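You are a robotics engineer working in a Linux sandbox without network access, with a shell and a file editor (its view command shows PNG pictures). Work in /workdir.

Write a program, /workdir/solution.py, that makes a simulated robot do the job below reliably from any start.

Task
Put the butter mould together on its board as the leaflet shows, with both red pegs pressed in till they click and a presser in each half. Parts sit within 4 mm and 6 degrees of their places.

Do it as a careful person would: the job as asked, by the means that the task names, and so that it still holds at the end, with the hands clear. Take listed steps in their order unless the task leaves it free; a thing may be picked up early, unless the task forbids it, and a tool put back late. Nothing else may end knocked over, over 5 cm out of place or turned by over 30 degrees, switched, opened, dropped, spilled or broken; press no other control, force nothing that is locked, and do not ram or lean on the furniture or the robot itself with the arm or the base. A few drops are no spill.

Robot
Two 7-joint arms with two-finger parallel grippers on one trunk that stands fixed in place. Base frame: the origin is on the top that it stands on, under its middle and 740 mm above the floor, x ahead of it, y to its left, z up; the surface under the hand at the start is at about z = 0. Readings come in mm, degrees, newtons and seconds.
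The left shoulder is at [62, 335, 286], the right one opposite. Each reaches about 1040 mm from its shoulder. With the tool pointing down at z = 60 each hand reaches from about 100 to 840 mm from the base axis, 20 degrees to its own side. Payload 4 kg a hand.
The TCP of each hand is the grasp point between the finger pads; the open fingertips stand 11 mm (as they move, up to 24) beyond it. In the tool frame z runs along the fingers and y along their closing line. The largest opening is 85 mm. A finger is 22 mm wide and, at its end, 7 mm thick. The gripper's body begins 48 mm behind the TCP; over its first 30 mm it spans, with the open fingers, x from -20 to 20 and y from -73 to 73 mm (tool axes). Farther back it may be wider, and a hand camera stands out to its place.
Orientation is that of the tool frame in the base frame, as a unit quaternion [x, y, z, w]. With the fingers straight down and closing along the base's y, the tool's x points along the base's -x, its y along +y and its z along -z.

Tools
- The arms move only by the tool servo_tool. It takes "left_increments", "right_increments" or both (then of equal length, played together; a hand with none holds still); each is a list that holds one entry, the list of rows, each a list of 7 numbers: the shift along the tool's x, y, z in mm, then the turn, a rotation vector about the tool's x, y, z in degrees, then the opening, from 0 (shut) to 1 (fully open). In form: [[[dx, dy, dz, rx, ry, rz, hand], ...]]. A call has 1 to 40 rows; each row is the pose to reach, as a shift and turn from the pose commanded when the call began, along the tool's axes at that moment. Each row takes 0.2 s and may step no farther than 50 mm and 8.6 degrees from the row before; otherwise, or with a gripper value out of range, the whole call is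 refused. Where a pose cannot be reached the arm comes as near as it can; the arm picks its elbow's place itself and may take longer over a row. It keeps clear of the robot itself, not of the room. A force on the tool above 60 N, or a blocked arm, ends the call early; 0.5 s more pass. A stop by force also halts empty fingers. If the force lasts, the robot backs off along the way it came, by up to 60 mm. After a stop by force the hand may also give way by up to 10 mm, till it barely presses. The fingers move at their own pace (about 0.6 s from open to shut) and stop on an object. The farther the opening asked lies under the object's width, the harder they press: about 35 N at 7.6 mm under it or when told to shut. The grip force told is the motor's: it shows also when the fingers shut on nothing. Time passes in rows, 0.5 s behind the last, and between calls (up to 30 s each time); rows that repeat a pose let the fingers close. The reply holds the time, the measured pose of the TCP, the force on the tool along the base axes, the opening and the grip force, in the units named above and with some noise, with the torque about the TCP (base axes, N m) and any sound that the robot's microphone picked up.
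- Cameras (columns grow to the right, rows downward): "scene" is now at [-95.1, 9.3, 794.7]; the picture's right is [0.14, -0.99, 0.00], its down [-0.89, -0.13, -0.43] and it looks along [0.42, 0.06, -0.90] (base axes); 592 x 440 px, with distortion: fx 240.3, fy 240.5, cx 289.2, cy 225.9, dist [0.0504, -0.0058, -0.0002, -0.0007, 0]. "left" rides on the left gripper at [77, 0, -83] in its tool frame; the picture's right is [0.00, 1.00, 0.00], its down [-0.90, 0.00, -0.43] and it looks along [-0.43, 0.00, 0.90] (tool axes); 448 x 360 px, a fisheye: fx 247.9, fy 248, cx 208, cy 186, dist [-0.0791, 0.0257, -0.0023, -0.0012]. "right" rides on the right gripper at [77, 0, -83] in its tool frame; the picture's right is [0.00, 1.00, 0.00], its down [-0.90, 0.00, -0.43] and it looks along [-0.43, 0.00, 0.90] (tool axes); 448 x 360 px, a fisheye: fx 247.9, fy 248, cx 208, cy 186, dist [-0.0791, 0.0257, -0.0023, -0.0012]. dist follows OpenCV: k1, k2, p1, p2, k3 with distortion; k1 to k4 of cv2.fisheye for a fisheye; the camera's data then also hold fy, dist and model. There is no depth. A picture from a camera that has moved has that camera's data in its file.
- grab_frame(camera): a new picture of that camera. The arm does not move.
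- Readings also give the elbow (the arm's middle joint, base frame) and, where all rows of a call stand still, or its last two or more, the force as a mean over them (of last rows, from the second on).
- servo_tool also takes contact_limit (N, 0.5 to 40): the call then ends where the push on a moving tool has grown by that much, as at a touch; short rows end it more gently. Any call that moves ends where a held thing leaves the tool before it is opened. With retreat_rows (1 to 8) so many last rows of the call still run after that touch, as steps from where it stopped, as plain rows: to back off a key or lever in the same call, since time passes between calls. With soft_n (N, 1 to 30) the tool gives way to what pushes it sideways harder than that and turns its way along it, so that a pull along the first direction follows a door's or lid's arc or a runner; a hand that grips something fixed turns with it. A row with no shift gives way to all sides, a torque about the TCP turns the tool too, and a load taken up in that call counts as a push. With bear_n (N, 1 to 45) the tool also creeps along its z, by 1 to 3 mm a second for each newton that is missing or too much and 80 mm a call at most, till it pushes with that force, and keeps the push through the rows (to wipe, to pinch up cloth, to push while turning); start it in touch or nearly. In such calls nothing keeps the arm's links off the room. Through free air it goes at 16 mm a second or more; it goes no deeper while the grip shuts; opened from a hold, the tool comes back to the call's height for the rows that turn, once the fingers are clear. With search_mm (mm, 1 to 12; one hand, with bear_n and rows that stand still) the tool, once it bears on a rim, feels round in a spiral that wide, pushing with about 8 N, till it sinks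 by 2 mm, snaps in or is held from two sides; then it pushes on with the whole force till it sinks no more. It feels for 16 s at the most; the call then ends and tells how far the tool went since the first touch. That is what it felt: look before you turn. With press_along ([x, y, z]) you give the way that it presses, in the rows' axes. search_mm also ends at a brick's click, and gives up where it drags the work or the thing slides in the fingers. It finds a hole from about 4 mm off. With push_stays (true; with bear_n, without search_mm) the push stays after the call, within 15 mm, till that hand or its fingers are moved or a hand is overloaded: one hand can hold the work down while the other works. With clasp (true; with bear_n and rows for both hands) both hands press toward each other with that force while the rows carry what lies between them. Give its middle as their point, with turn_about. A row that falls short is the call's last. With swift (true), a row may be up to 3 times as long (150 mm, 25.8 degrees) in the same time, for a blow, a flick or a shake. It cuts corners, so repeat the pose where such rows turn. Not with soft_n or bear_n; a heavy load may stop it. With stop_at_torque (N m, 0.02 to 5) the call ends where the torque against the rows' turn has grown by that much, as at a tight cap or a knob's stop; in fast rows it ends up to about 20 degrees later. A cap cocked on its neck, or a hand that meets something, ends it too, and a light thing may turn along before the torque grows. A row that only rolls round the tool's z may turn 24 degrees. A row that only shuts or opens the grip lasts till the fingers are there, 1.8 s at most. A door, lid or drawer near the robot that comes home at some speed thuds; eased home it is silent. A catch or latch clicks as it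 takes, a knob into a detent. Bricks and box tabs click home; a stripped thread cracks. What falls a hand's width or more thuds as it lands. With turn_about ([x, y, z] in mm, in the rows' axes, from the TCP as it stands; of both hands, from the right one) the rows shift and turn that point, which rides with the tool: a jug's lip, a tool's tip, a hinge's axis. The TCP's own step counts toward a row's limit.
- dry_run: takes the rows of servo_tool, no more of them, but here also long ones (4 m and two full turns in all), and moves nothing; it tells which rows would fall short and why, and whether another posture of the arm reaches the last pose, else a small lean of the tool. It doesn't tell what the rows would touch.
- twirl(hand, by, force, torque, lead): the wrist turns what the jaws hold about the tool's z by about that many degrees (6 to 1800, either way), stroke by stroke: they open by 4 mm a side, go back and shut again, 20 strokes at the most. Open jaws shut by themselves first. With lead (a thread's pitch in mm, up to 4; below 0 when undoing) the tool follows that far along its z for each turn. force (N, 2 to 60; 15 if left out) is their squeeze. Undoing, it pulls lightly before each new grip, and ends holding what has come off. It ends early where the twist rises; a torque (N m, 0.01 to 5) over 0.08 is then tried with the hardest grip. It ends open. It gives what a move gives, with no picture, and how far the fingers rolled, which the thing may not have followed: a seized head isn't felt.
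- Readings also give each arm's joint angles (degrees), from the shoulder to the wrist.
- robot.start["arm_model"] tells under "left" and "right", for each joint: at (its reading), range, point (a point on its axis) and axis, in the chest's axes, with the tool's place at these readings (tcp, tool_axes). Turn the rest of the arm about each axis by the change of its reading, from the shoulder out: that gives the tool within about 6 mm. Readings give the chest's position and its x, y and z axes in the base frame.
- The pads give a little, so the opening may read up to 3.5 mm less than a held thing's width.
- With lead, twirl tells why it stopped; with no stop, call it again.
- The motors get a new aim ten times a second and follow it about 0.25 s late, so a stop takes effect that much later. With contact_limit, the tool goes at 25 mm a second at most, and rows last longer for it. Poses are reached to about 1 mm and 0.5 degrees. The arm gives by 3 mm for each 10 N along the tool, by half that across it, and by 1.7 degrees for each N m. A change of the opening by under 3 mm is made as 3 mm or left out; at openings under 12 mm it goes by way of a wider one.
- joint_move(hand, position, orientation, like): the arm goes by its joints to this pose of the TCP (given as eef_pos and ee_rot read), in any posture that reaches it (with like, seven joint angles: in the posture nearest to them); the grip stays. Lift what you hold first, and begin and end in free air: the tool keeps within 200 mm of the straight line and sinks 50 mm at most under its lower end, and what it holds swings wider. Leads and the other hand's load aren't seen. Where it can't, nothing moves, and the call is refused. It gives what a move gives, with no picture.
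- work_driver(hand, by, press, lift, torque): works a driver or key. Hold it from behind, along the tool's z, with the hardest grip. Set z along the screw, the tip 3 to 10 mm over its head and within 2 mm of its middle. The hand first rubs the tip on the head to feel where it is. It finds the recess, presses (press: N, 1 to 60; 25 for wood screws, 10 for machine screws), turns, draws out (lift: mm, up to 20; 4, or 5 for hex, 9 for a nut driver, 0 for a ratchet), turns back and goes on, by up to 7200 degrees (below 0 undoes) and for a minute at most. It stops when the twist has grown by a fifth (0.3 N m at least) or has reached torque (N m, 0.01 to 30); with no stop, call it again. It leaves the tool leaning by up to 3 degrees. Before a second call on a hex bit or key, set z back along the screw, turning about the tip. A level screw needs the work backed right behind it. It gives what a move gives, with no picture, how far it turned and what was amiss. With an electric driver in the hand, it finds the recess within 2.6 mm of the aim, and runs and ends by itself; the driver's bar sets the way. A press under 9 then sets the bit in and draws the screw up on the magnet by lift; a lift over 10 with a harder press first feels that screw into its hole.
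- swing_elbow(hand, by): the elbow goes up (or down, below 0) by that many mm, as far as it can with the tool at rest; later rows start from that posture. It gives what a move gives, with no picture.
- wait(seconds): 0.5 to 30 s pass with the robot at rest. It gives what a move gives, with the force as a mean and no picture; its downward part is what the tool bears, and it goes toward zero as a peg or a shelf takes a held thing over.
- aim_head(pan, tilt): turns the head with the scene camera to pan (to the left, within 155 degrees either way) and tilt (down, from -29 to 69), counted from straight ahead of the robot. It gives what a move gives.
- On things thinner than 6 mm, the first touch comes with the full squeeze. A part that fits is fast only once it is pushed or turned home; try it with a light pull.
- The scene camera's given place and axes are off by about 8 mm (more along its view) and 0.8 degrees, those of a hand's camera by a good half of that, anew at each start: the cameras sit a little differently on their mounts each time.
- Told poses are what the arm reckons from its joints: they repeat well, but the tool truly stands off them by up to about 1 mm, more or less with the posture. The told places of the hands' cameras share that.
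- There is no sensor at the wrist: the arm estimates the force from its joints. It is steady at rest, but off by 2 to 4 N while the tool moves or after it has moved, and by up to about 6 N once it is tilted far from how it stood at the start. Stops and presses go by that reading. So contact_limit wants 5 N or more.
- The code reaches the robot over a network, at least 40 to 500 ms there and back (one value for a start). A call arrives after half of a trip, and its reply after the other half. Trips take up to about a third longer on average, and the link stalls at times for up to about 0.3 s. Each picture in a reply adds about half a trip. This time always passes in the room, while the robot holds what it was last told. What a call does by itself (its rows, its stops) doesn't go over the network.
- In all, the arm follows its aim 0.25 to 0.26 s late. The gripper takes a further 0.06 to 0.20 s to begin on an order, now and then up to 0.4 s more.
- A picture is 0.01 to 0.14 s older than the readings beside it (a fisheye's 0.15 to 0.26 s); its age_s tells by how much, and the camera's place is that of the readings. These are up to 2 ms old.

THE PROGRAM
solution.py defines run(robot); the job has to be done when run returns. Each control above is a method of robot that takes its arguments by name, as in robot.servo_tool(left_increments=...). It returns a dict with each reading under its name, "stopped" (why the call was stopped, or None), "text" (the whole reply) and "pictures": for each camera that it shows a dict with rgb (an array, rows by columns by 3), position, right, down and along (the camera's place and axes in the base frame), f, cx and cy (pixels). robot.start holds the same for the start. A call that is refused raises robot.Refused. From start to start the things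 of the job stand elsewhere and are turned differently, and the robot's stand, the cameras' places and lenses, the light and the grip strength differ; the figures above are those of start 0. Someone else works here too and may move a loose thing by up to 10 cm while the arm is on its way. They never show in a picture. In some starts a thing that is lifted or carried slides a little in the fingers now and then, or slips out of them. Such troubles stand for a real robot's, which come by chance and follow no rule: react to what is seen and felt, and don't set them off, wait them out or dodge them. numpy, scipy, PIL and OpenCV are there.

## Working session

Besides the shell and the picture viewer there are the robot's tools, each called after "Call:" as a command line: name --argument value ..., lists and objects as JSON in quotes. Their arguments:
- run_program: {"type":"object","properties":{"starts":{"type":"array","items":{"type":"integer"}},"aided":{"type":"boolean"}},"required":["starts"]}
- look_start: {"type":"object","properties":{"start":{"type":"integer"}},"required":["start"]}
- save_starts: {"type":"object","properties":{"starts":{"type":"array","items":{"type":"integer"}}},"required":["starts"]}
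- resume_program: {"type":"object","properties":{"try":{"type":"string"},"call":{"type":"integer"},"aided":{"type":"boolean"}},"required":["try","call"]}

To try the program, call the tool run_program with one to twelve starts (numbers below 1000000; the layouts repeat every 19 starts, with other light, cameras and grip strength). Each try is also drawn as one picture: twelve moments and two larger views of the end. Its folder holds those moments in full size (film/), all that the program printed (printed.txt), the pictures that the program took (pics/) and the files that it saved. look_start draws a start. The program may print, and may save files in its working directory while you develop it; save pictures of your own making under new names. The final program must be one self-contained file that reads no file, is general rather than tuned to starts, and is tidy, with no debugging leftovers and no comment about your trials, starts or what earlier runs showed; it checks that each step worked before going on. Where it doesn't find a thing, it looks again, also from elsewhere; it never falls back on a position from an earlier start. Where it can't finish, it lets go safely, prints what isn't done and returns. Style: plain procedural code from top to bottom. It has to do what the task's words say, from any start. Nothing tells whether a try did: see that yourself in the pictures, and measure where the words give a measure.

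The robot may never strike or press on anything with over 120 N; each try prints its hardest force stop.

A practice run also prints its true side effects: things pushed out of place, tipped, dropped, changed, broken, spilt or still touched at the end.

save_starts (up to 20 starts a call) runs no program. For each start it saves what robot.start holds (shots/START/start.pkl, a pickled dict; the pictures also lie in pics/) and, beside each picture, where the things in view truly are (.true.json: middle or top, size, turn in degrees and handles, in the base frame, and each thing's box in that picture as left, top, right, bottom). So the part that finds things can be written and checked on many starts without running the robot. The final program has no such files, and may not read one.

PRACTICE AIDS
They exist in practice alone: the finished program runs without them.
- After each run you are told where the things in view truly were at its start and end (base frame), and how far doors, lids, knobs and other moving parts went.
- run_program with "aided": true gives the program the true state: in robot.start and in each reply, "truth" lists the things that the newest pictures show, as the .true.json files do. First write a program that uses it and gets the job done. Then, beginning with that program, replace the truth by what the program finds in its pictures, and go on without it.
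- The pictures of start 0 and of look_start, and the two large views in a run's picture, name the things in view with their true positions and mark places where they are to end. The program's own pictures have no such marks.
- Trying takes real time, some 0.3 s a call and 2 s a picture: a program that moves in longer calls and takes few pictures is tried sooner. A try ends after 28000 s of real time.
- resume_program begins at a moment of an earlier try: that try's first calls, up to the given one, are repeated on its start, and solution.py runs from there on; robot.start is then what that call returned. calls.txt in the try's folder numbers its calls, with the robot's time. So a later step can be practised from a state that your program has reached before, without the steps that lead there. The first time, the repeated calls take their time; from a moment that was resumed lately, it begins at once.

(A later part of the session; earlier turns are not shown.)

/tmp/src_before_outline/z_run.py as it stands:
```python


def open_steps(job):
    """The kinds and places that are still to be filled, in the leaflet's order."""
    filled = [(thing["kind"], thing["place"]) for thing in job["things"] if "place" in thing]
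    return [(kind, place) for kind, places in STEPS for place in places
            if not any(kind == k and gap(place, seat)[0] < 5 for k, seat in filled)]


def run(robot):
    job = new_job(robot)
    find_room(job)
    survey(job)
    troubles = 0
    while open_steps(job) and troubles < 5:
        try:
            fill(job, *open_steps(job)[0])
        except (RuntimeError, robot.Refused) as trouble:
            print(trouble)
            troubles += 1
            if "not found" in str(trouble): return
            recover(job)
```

```bash
cd /workdir && ls && wc -l src/*.py && cat dev/build.sh dev/bd.sh && cat src/a_head.py src/b_shapes.py
```

```text
dev
pics
runs
shots
solution.py
src
start0
   66 src/a_head.py
  169 src/b_shapes.py
  179 src/c_vision.py
   76 src/d_table.py
  196 src/d_zfind.py
  210 src/e_arms.py
  153 src/f_motion.py
  285 src/g_survey.py
  192 src/h_plan.py
  283 src/i_work.py
   23 src/z_run.py
 1832 total
cd /workdir && cat src/[a-z]*_*.py dev/dbg.py > solution.py && python3 -c "import solution" && rm -rf __pycache__ && wc -l solution.py
# bd.sh seed span chance: build with deliberate drops
sh /workdir/dev/build.sh; cat /workdir/dev/drops.py >> /workdir/solution.py; echo "SEED, SPAN, CHANCE = $1, $2, $3" >> /workdir/solution.py
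"""Puts the butter mould together on its board, in the leaflet's order.

Every part is found by fitting the edges of its shape to the cameras' pictures: before it is taken,
while it is held, over its place and after it is let go. Lengths are mm, angles degrees, and a pose
is a 4 x 4 matrix in the base frame.
"""
import re

import cv2
import numpy as np
from scipy.optimize import least_squares
from scipy.spatial import cKDTree
from scipy.spatial.transform import Rotation

HANDS = ("left", "right")
X, Y, Z = np.eye(3)
OPEN = 85.0  # the gripper's largest opening
SAFE_HEIGHT = 125.0  # over everything on the table but the leaflet


# ---------------------------------------------------------------- poses

def pose(position=(0, 0, 0), rotation=np.eye(3)):
    T = np.eye(4)
    T[:3, :3], T[:3, 3] = rotation, position
    return T


def turn(axis, degrees):
    return pose(rotation=Rotation.from_rotvec(np.asarray(axis, float) * degrees, degrees=True).as_matrix())


def flat(x, y, z=0.0, yaw=0.0):
    return pose((x, y, z)) @ turn(Z, yaw)


def inv(T):
    return pose(-T[:3, :3].T @ T[:3, 3], T[:3, :3].T)


def apply(T, points):
    return np.asarray(points, float) @ T[:3, :3].T + T[:3, 3]


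def twist(T):
    """The shift and the rotation vector of a pose, as six numbers."""
    return np.r_[T[:3, 3], Rotation.from_matrix(T[:3, :3]).as_rotvec(degrees=True)]


def untwist(six):
    return pose(six[:3]) @ turn(six[3:6], 1.0)


def gap(A, B):
    """The distance and the angle between two poses."""
    six = twist(inv(A) @ B)
    return np.linalg.norm(six[:3]), np.linalg.norm(six[3:])


def yaw_of(T):
    return np.degrees(np.arctan2(T[1, 0], T[0, 0]))


def unit(v):
    return v / (np.linalg.norm(v, axis=-1, keepdims=True) + 1e-12)


# ---------------------------------------------------------------- shapes
# An edge is (from, to, normal of one face, normal of the other, is a crease). A solid is a box
# (low corner, high corner) or an upright cylinder (x, y, radius, bottom, top).

def slab_edges(profile, half):
    """A profile in x and z (anticlockwise), drawn out along y."""
    corners = [np.array([x, 0.0, z]) for x, z in profile]
    normals = [unit(np.cross(b - a, Y)) * -1 for a, b in zip(corners, corners[1:] + corners[:1])]
    edges = []
    for i, a in enumerate(corners):
        b = corners[(i + 1) % len(corners)]
        edges.append((a - half * Y, a + half * Y, normals[i - 1], normals[i], True))
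        edges += [(a + s * half * Y, b + s * half * Y, normals[i], s * Y, True) for s in (-1, 1)]
    return edges


def box_edges(length, width, bottom, top):
    h = length / 2
    return slab_edges([(-h, bottom), (h, bottom), (h, top), (-h, top)], width / 2)


def turned_edges(profile, x=0.0, sides=24):
    """A profile in radius and z (the solid on its left), turned about an upright axis."""
    angles = np.arange(sides + 1) * 2 * np.pi / sides
    spokes = np.column_stack([np.cos(angles), np.sin(angles), 0 * angles])
    middles = unit(spokes[:-1] + spokes[1:])
    steps = np.diff(np.array(profile, float), axis=0)
    edges = []
    for k in range(sides):
        normals = [[unit(dz * middles[j] - dr * Z) for dr, dz in steps] for j in (k - 1, k)]
        ring = [[x * X + r * spokes[j] + z * Z for r, z in profile] for j in (k, k + 1)]
        for i, (dr, dz) in enumerate(steps):
            if abs(dz) > 3:
                edges.append((ring[0][i], ring[0][i + 1], normals[0][i], normals[1][i], False))
            if i and normals[1][i - 1] @ normals[1][i] < 0.95:
                edges.append((ring[0][i], ring[1][i], normals[1][i - 1], normals[1][i], True))
    return edges


def hole_edges(x, radius, z):
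    return turned_edges([(radius + 1, z), (radius, z), (radius - 1, z - 1)], x, 16)


def notched(length, height, notches, depth, bevel):
    """The profile of a board with notches (middle, width) in its lower edge, and its boxes in x and z."""
    profile, boxes, x = [(-length / 2, 0)], [(-length / 2, depth, length / 2, height)], -length / 2
    for middle, width in notches:
        a, b = middle - width / 2, middle + width / 2
        profile += [(a - bevel, 0), (a, bevel), (a, depth), (b, depth), (b, bevel), (b + bevel, 0)]
        boxes.append((x, 0, a, depth + 1))
        x = b
    boxes.append((x, 0, length / 2, depth + 1))
    return profile + [(length / 2, 0), (length / 2, height), (-length / 2, height)], boxes


def shape(edges, boxes, cylinders=(), wood=None, step=2.0):
    """Points along the edges and on the faces, with the solids that hide them."""
    rows = []
    for a, b, n1, n2, crease in edges:
        count = max(1, int(np.linalg.norm(b - a) / step))
        rows += [np.r_[a + (b - a) * (k + 0.5) / count, unit(b - a), n1, n2, crease] for k in range(count)]
    rows = np.array(rows).reshape(-1, 13)
    boxes, cylinders = np.array(boxes, float).reshape(-1, 2, 3), np.array(cylinders, float).reshape(-1, 5)
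    hulls = np.concatenate([boxes, np.array([[(x - r, y - r, z0), (x + r, y + r, z1)]
                                             for x, y, r, z0, z1 in cylinders]).reshape(-1, 2, 3)])
    low, high = hulls[:, 0].min(0), hulls[:, 1].max(0)
    tries = np.random.default_rng(0).uniform(low, high, (600, 3))
    within = [((tries > a + 1) & (tries < b - 1)).all(1) for a, b in boxes] \
        + [(np.hypot(*(tries[:, :2] - (x, y)).T) < r - 1) & (tries[:, 2] > z0 + 1) & (tries[:, 2] < z1 - 1)
           for x, y, r, z0, z1 in cylinders]
    return dict(body=tries[np.any(within, axis=0)][:40], points=rows[:, :3], along=rows[:, 3:6], n1=rows[:, 6:9], n2=rows[:, 9:12], crease=rows[:, 12] > 0,
                boxes=boxes, cylinders=cylinders, hulls=hulls, low=low, high=high, middle=(low + high) / 2,
                radius=np.linalg.norm(high - low) / 2, girths=np.sqrt(((high - low) ** 2).sum() - (high - low) ** 2) / 2, wood=wood)


def block(length, width, bottom, top, x=0.0, y=0.0):
    return (x - length / 2, y - width / 2, bottom), (x + length / 2, y + width / 2, top)


def board_shape(length, thickness, height, notches, depth, wood, notches_up=False, extra=()):
    profile, boxes = notched(length, height, notches, depth, 2.2)
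    if notches_up:
        profile = [(x, height - z) for x, z in profile[::-1]]
        boxes = [(x0, height - z1, x1, height - z0) for x0, z0, x1, z1 in boxes]
    return shape(slab_edges(profile, thickness / 2) + list(extra),
                 [((x0, -thickness / 2, z0), (x1, thickness / 2, z1)) for x0, z0, x1, z1 in boxes], wood=wood)


BOARD_TOP, PLATE_TOP, WALL_TOP = 20.0, 35.0, 76.0
END_X, SIDE_Y, HALF_X, PEG_SHAFT = 75.2, 32.0, 34.6, 67.5
TABLE = np.array([850.0, 1250.0])
SLOTS = [(-SIDE_Y, 12.8), (SIDE_Y, 12.8)]
CLEATS = [block(32, 8, 18, 27, x, y) for x in (-40, 40) for y in (-43, 43)] \
    + [block(9, 18, 18, 27, x, y) for x in (-106, 106) for y in (-SIDE_Y, SIDE_Y)]
CROCK = [(0, 0), (42, 0), (57, 30), (58, 65), (47, 95), (0, 105)]
SHAPES = {
    "board": shape(box_edges(240, 140, 0, BOARD_TOP) + hole_edges(-END_X, 4.8, BOARD_TOP)
                   + hole_edges(END_X, 4.8, BOARD_TOP), [block(240, 140, 0, BOARD_TOP)] + CLEATS,
                   wood="pine", step=3.0),
    "plate": shape(box_edges(125, 51, 0, 15), [block(125, 51, 0, 15)], wood="light"),
    "side": board_shape(200, 12, 56, [(-END_X, 22.8), (0, 10.8), (END_X, 22.8)], 28.5, "light", notches_up=True),
    "end": board_shape(108, 22, 56, SLOTS, 28.5, "dark", extra=hole_edges(0, 6.3, 56)),
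    "divider": board_shape(108, 10, 41, SLOTS, 13.5, "dark"),
    "peg": shape(turned_edges([(0, 0), (3, 0), (4, 2), (4, PEG_SHAFT), (7.5, PEG_SHAFT), (9, 69.3), (9, 85), (6, 88),
                               (0, 88)]),
                 [], [(0, 0, 4, 0, 70), (0, 0, 9, 68.5, 85), (0, 0, 6.5, 84, 88)], wood="red"),
    "presser": shape(box_edges(57, 50, 0, 12)
                     + turned_edges([(7, 12), (7, 47.6), (12, 50.2), (12, 62.6), (7, 68), (0, 68)]),
                     [block(57, 50, 0, 12)], [(0, 0, 7, 11, 68), (0, 0, 12, 50.2, 62.6)], wood="light"),
    "rack": shape(box_edges(140, 156, 0, 8), [block(140, 156, 0, 8)]
                  + [block(40, 6, 7, 20, 0, y + s * 9.5) for y in (-52, 0, 52) for s in (-1, 1)], wood="brown", step=3.0),
    "crock": shape(turned_edges(CROCK), [], [(0, 0, 50, 0, 95), (0, 0, 59, 25, 75), (0, 0, 14, 90, 119)], wood="glaze"),
    "leaflet": shape(box_edges(420, 0.2, 0, 297), [block(420, 0.2, 0, 297)], step=5.0),
    "block": shape(box_edges(40, 90, 0, 46), [block(40, 90, 0, 46)], wood="brown"),
}
# The board's colour is judged on its rim, which the mould leaves bare.
SHAPES["board"]["body"] = np.random.default_rng(0).permutation(
    [(x, y, 16.0) for x in range(-110, 111, 20) for y in (-62, 62)] + [(x, y, 16.0) for x in (-113, 113) for y in range(-49, 50, 14)])

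# The leaflet's steps, with the places of their parts on the board.
STEPS = [("plate", [flat(0, 0, BOARD_TOP)]),
         ("side", [flat(0, y, BOARD_TOP) for y in (-SIDE_Y, SIDE_Y)]),
         ("end", [flat(x, 0, BOARD_TOP, 90) for x in (-END_X, END_X)]),
         ("divider", [flat(0, 0, PLATE_TOP, 90)]),
         ("peg", [flat(x, 0, WALL_TOP - PEG_SHAFT) for x in (-END_X, END_X)]),
         ("presser", [flat(x, 0, PLATE_TOP) for x in (-HALF_X, HALF_X)])]
ENTRY = {"plate": 9.0, "side": 15.0, "end": 56.0, "divider": 41.0, "peg": PEG_SHAFT, "presser": 41.0}  # how deep each goes in


def finger_reach(width):
    """How far the fingertips stand beyond the TCP at this opening."""
    return 11.0 + 54.0 * (np.sqrt(1 - ((width / 2 - 5.1) / 57.15) ** 2) - 0.756)


def gripper_outline(width):
    """The gripper's palm, pads and links, a little too large; its x points back along the tool and its z to the camera."""
    back, y = -finger_reach(width), width / 2
    swing = np.arcsin((y - 5.1) / 57.15)
    inner, outer = (back + 44.7, y + 7.6), (back + 51.2, y + 25.5)
    elbow = (83.2 - 31.8 * np.sin(0.59 - swing), 30.6 + 31.8 * np.cos(0.59 - swing))
    links = [((76.7, 12.7), inner, 7, 20), (elbow, outer, 8.5, 14.5), (outer, inner, 7, 9), (inner, (back + 21, y + 9), 7, 9)]
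    boxes = [((61, -45, -30), (150, 45, 30))] + [((back - 1, a, -12), (back + 39, b, 12))
                                                 for a, b in ((y - 0.3, y + 8.3), (-y - 8.3, -y + 0.3))]
    return shape([], boxes, [(x, side * y, radius, -half, half) for a, b, radius, half in links for side in (-1, 1)
                             for x, y in np.linspace(a, b, int(np.hypot(*np.subtract(a, b)) / radius) + 1)])


def ray_entries(form, T, origin, rays, shrink=0.0):
    """How far along each ray it first enters the shape; infinite where it misses."""
    o, d = apply(inv(T), origin), rays @ T[:3, :3]
    d = np.where(np.abs(d) < 1e-9, 1e-9, d)
    first = np.full(len(d), np.inf)
    to_middle = form["middle"] - o
    near = to_middle @ to_middle - (d @ to_middle) ** 2 < form["radius"] ** 2
    d, spans = d[near], []
    for low, high in form["boxes"]:
        a, b = (low + shrink - o) / d, (high - shrink - o) / d
        spans.append((np.minimum(a, b).max(1), np.maximum(a, b).min(1)))
    for x, y, radius, bottom, top in form["cylinders"]:
        c, flat_square = o[:2] - (x, y), (d[:, :2] ** 2).sum(1)
        middle = -(d[:, :2] @ c) / flat_square
        square = middle ** 2 - (c @ c - (radius - shrink) ** 2) / flat_square
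        half = np.sign(square) * np.sqrt(np.abs(square))
        a, b = (bottom + shrink - o[2]) / d[:, 2], (top - shrink - o[2]) / d[:, 2]
        spans.append((np.maximum(middle - half, np.minimum(a, b)), np.minimum(middle + half, np.maximum(a, b))))
    first[near] = np.min([np.where((a < b) & (b > 0), a, np.inf) for a, b in spans], axis=0)
    return first
```

```bash
cd /workdir && cat src/i_work.py src/z_run.py
```

```text
# ---------------------------------------------------------------- taking a part

def feel_to(job, hand, T, step=15.0, limit=8.0):
    """Moves till the tool touches something. Gives how far it stays short of T."""
    stopped = glide(job, hand, [T], step=step, contact_limit=limit)
    return gap(job["tool"][hand], T)[0] if stopped else 0.0


def holding(job, hand):
    return -5.0 < job["width"][hand] - job["held"][hand]["width"] < 3.0


def held_pose(job, hand):
    return job["tool"][hand] @ job["held"][hand]["in_hand"]


def held_grip(job, hand):
    return dict(pose=inv(job["held"][hand]["in_hand"]), width=job["held"][hand]["width"])


def look_at_load(job, hand):
    """Takes a picture, and measures in it how the part sits in the fingers: as it did, slid down, or anyhow."""
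    view, tool, others = look(job, hand), job["tool"][hand], solids(job)
    if not holding(job, hand):
        raise RuntimeError("the part is no longer in the fingers")
    kind, T, closing = job["held"][hand]["kind"], held_pose(job, hand), tool[:3, 1]
    along = unit(np.cross(closing, T[:3, 2] if abs(closing @ T[:3, 2]) < 0.7 else -tool[:3, 2]))
    frame = pose(tool[:3, 3], np.column_stack([along, closing, np.cross(along, closing)]))
    slack = np.array([8, 1, 8, 1.5, 8, {"presser": 15, "peg": 0}.get(kind, 1)])
    fit = lambda T, slack: fit_pose(alone(kind), T, [view], others, slack, axes=frame[:3, :3])
    fits = [fit(T, np.minimum(slack, limit)) for limit in ((0.5, 1, 0.5, 1, 0.15, 15), (0.3, 1, 8, 1, 0.15, 15), slack)]
    fits = [(T, quality + favour) for (T, quality), favour in zip(fits, (0.09, 0.05, 0.0))]
    if max(quality for _, quality in fits) < 0.72:
        slides = [frame @ pose((x, 0, z)) @ turn(Y, angle) @ inv(frame) @ T for x in range(-14, 15, 2)
                  for z in range(-16, 9, 2) for angle in range(-24, 25, 3)]
        fits += [fit(T, slack) for T in best_poses(SHAPES[kind], np.array(slides), [view], [depth_image(view, others)], 4, 3.0)]
    T, quality = max(fits, key=lambda fit: fit[1])
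    if quality < 0.45:
        raise RuntimeError(f"the {kind} isn't seen in the fingers")
    job["held"][hand]["in_hand"] = inv(tool) @ T
    view["hiders"].append((SHAPES[kind], T))
    return view


def come_down(job, plan, opening, anchor):
    """Brings the fingers down to a thing as planned, looking for the anchor (the thing, or the board
    that it sits on) on the way. Gives how far a touch stops them short of their place."""
    thing, hand, grip = plan["thing"], plan["hand"], plan["grip"]
    planned, up = thing["pose"], way_up(plan["over"])
    top = apply(planned, SHAPES[thing["kind"]]["points"])[:, 2].max()
    travel(job, hand, plan["over"], plan["above"], opening, [plan["below"]])
    for height in (top + 15 - lowest(posed_balls(hand_balls(opening), planned @ grip["pose"]))[0], 0.0):
        if not relocate(job, anchor, [look(job, hand)]):
            job["doubted"].append(anchor)
            raise RuntimeError(f"the {anchor['kind']} isn't where it was")
        if max(np.divide(gap(planned, thing["pose"]), (7, 5))) > 1:
            raise RuntimeError(f"the {anchor['kind']} has been moved")
        tool = thing["pose"] @ grip["pose"]
        feel_to(job, hand, shifted(tool, (job["aim"][hand][2, 3] - tool[2, 3] - 6) * up))
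        short = feel_to(job, hand, shifted(tool, height * up))
        if short > 3:
            return short + height
    return short


def take(job, plan):
    """Grips a thing as planned and lifts it."""
    thing, hand, grip = plan["thing"], plan["hand"], plan["grip"]
    if come_down(job, plan, grip["width"] + SPARE, thing) > 3:
        job["doubted"].append(thing)
        raise RuntimeError(f"the fingers met something on their way to the {thing['kind']}")
    set_opening(job, hand, 0.0)
    forget(job, thing)
    job["held"][hand] = dict(kind=thing["kind"], in_hand=inv(grip["pose"]), width=grip["width"])
    if not holding(job, hand):
        raise RuntimeError(f"the fingers didn't get hold of the {thing['kind']}")
    lift(job, hand)
    look_at_load(job, hand)


def lift(job, hand):
    """Raises the hand till all that it carries is over the things on the table."""
    aim = job["aim"][hand]
    rise, up = SAFE_HEIGHT + 3 - lowest(posed_balls(riding_balls(job, hand), aim))[0], way_up(aim)
    if rise > 3:
        up = Z if job["held"][hand] or np.linalg.norm(up) > 2 else up
        glide(job, hand, [shifted(aim, rise * share * up) for share in (0.1, 0.25, 1)], step=max(rise / 5, 5))


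def let_go(job, hand, T):
    """Opens the fingers a little and rises; the part stays at T."""
    thing = dict(kind=job["held"][hand]["kind"], pose=T)
    set_opening(job, hand, job["held"][hand]["width"] + SPARE)
    job["held"][hand] = None
    job["things"].append(thing)
    lift(job, hand)
    return thing


def hand_over(job, giver, seconds):
    """The other hand takes the part over in the air with one of these grips. False if none will do."""
    taker, kind = other(giver), job["held"][giver]["kind"]
    for second in beside(held_grip(job, giver), seconds)[:8]:
        place = meeting(job, {giver: held_grip(job, giver), taker: second})
        if place:
            break
    else:
        return False
    T, goals = place
    travel(job, giver, T @ held_grip(job, giver)["pose"], goals[giver][0], beyond=[goals[giver][1]])
    look_at_load(job, giver)
    tool = held_pose(job, giver) @ second["pose"]
    travel(job, taker, tool @ pose(-DRAWN_BACK * Z), goals[taker][1], second["width"] + 2 * SPARE, may_park=False)
    look_at_load(job, giver)
    tool = held_pose(job, giver) @ second["pose"]
    feel_to(job, taker, tool @ pose(-35 * Z))
    if feel_to(job, taker, tool) < 4:
        set_opening(job, taker, 0.0)
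        job["held"][taker] = dict(kind=kind, in_hand=inv(second["pose"]), width=second["width"])
    taken = job["held"][taker] and holding(job, taker)
    leaver = giver if taken else taker
    set_opening(job, leaver, (job["held"][leaver] or second)["width"] + SPARE)
    job["held"][leaver] = None
    glide(job, leaver, [job["aim"][leaver] @ pose(-DRAWN_BACK * Z)], step=15.0)
    if not taken:
        raise RuntimeError(f"the {taker} hand didn't get hold of the {kind}")
    look_at_load(job, taker)
    return True


def come_over(job, hand, targets):
    """Carries the held part over the target that is easiest to come to, and gives that one; None if there is none."""
    way = delivery(job, hand, job["held"][hand]["kind"], targets, held_grip(job, hand))
    if "target" in way:
        travel(job, hand, way["over"], way["above"], beyond=[way["below"]])
    return way.get("target")


def carry(job, hand, wanted):
    """The tool's pose that puts the held part at the wanted pose."""
    return wanted @ inv(held_pose(job, hand)) @ job["aim"][hand]


def put_down(job, hand, rest, onward=None):
    """Lays the held part on a clear place of the table, turned about the upright from the pose rest;
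    with onward, only so that it can be brought from there to one of those targets. False if it can't."""
    kind = job["held"][hand]["kind"]
    rest = pose(-apply(rest, SHAPES[kind]["middle"]) * (1, 1, 0) - apply(rest, SHAPES[kind]["points"])[:, 2].min() * Z) @ rest
    for T in [flat(*spot, yaw) @ rest for spot in free_spots(job, kind) for yaw in range(0, 360, 90)]:
        if "target" in delivery(job, hand, kind, [T], held_grip(job, hand)) \
                and (onward is None or "hand" in direct_plan(job, dict(kind=kind, pose=T), onward)):
            come_over(job, hand, [T])
            feel_to(job, hand, shifted(carry(job, hand, T), 20 * Z))
            feel_to(job, hand, shifted(carry(job, hand, T), -10 * Z), step=3.0, limit=6.0)
            job["doubted"].append(let_go(job, hand, T))
            return True
    return False


# ---------------------------------------------------------------- setting it in

GIVE = 0.35  # how far the arm yields for each newton


def line_up(job, hand, place):
    """Brings the held part to just over the way into its place. Gives its seat on the board, None if out of reach."""
    board, kind = of_kind(job, "board")[0], job["held"][hand]["kind"]
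    for _ in range(4):
        planned = board["pose"]
        target = come_over(job, hand, [planned @ place @ S for S in symmetries(kind)])
        if target is None:
            return None
        seat = inv(planned) @ target
        for height in (22.0, 8.0, 6.0, 6.0, 6.0):
            if not relocate(job, board, [look_at_load(job, hand)]):
                job["doubted"].append(board)
                raise RuntimeError("the board isn't where it was")
            if max(np.divide(gap(planned, board["pose"]), (8, 5))) > 1:
                break
            wanted = shifted(board["pose"] @ seat, (ENTRY[kind] + height) * Z)
            off = twist(inv(wanted) @ held_pose(job, hand))
            if height < 8 and np.hypot(*off[:2]) < 1.5 and np.linalg.norm(off[3:]) < 1.5:
                return seat
            if feel_to(job, hand, carry(job, hand, wanted)) > 3:
                break
        lift(job, hand)
    raise RuntimeError(f"the {kind} can't be lined up with its place")


def press_down(job, hand, forces, **options):
    """Bears straight down with one force after the other till something clicks, and eases off."""
    clicks = job["clicks"]
    for force in forces:
        if job["clicks"] == clicks:
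            down = (job["aim"][hand][:3, :3].T @ -Z).tolist()
            glide(job, hand, [job["aim"][hand]], rest=9, bear_n=force, press_along=down, **options)
            job["aim"][hand] = shifted(job["tool"][hand], -GIVE * job["force"][hand][2] * Z)
    glide(job, hand, [shifted(job["tool"][hand], -0.5 * Z)], step=5.0)


def set_in(job, hand, seat):
    """Lowers the lined-up part into its seat. Gives how far it stays over it."""
    board, kind = of_kind(job, "board")[0], job["held"][hand]["kind"]
    target = board["pose"] @ seat
    home, over = carry(job, hand, target), lambda: held_pose(job, hand)[2, 3] - target[2, 3]
    outward = 2.0 * unit(board["pose"][:3, :2] @ seat[:2, 3]) * (kind == "side")
    way = [outward + (over() - 3) * Z, outward + 12.5 * Z, 10 * Z] if outward.any() else [(over() - 3) * Z]
    glide(job, hand, [shifted(home, shift) for shift in way + [-7 * Z]], step=3.0, contact_limit=7.0)
    if over() > 1.5:
        press_down(job, hand, [13])
    if over() > (PEG_SHAFT - 8 if kind == "peg" else 3.5):
        press_down(job, hand, [13], search_mm=4)
    if kind == "peg" and over() < PEG_SHAFT - 8:
        press_down(job, hand, [20, 25, 25, 30])
    return over()


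def press_peg(job, peg):
    """Presses a peg that stands in its hole home with the shut fingertips."""
    board, clicks = of_kind(job, "board")[0], job["clicks"]
    plan = best_plan(job, peg, pressing_grips())
    if "hand" not in plan:
        raise RuntimeError("no hand can press the peg")
    hand, home = plan["hand"], flat(*peg["place"][:2, 3], WALL_TOP - PEG_SHAFT, yaw_of(peg["place"]))
    if not come_down(job, plan, 0.0, board):
        feel_to(job, hand, board["pose"] @ home @ plan["grip"]["pose"], step=3.0)
    press_down(job, hand, [20, 26, 32, 38, 45, 45])
    over = (job["tool"][hand] @ inv(plan["grip"]["pose"]))[2, 3] - (board["pose"] @ home)[2, 3]
    peg["locked"] = job["clicks"] > clicks or abs(over) < 1.8
    peg["place"] = shifted(home, max(over, 0) * Z * (not peg["locked"]))
    lift(job, hand)
    if not peg["locked"]:
        raise RuntimeError("the peg didn't click")


def fill(job, kind, place):
    """One attempt to bring a part of this kind into its place, or at least nearer to that."""
    board, hand = of_kind(job, "board")[0], next((hand for hand in HANDS if job["held"][hand]), None)
    if rider_at(job, kind, place):
        return press_peg(job, rider_at(job, kind, place))
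    targets = [board["pose"] @ place @ S for S in symmetries(kind)]
    if hand is None:
        loose = [thing for thing in of_kind(job, kind) if "place" not in thing]
        plan = min([direct_plan(job, thing, targets) for thing in loose], key=cost_of)
        if "hand" not in plan:
            plan = min([fallen_plan(job, thing, targets) for thing in loose], key=cost_of)
        if "hand" not in plan:
            job["doubted"] += loose
            raise RuntimeError(f"no hand can take the {kind}")
        hand = plan["hand"]
        take(job, plan)
    seat = line_up(job, hand, place)
    if seat is None:
        seconds = takers(job, other(hand), kind, targets)
        if not (hand_over(job, hand, [grip for grip in seconds if grip["cost"] < ROUNDABOUT])
                or (kind != "peg" and put_down(job, hand, np.eye(4), targets)) or hand_over(job, hand, seconds)):
            raise RuntimeError(f"the {kind} can't be brought to its place")
        return
    clicks, over = job["clicks"], set_in(job, hand, seat)
    if over > (PEG_SHAFT - 15 if kind == "peg" else 3.5):
        raise RuntimeError(f"the {kind} doesn't go in")
    locked = kind != "peg" or job["clicks"] > clicks
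    seat = seat if locked else shifted(seat, max(over, 4.0) * Z)
    thing = let_go(job, hand, board["pose"] @ seat)
    view = look(job, hand)
    if not (relocate(job, board, [view]) and is_seated(job, thing, seat, [view])):
        job["doubted"].append(thing)
        raise RuntimeError(f"the {kind} isn't seen in its seat")
    thing.update(place=seat, pose=board["pose"] @ seat, locked=locked)


def recover(job):
    """After a mishap: a hand that has lost its part notes where, and both go up."""
    for hand in HANDS:
        job["aim"][hand] = job["tool"][hand]
        if job["held"][hand] and not holding(job, hand):
            job["doubted"].append(dict(kind=job["held"][hand]["kind"], pose=held_pose(job, hand)))
            job["held"][hand] = None
            if job["width"][hand] > 3:
                set_opening(job, hand, job["width"][hand] + SPARE)
        lift(job, hand)


def open_steps(job):
    """The kinds and places that are still to be done, in the leaflet's order."""
    return [(kind, place) for kind, places in STEPS for place in places if not (rider_at(job, kind, place) or {}).get("locked")]


def run(robot):
    job = new_job(robot)
    find_room(job)
    survey(job)
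    troubles = 0
    while open_steps(job) and troubles < 16:
        try:
            while job["doubted"]:
                look_again(job, job["doubted"].pop())
            if open_steps(job):
                fill(job, *open_steps(job)[0])
        except (RuntimeError, robot.Refused) as trouble:
            print(trouble)
            troubles += 1
            if "not found" in str(trouble): return
            recover(job)
```

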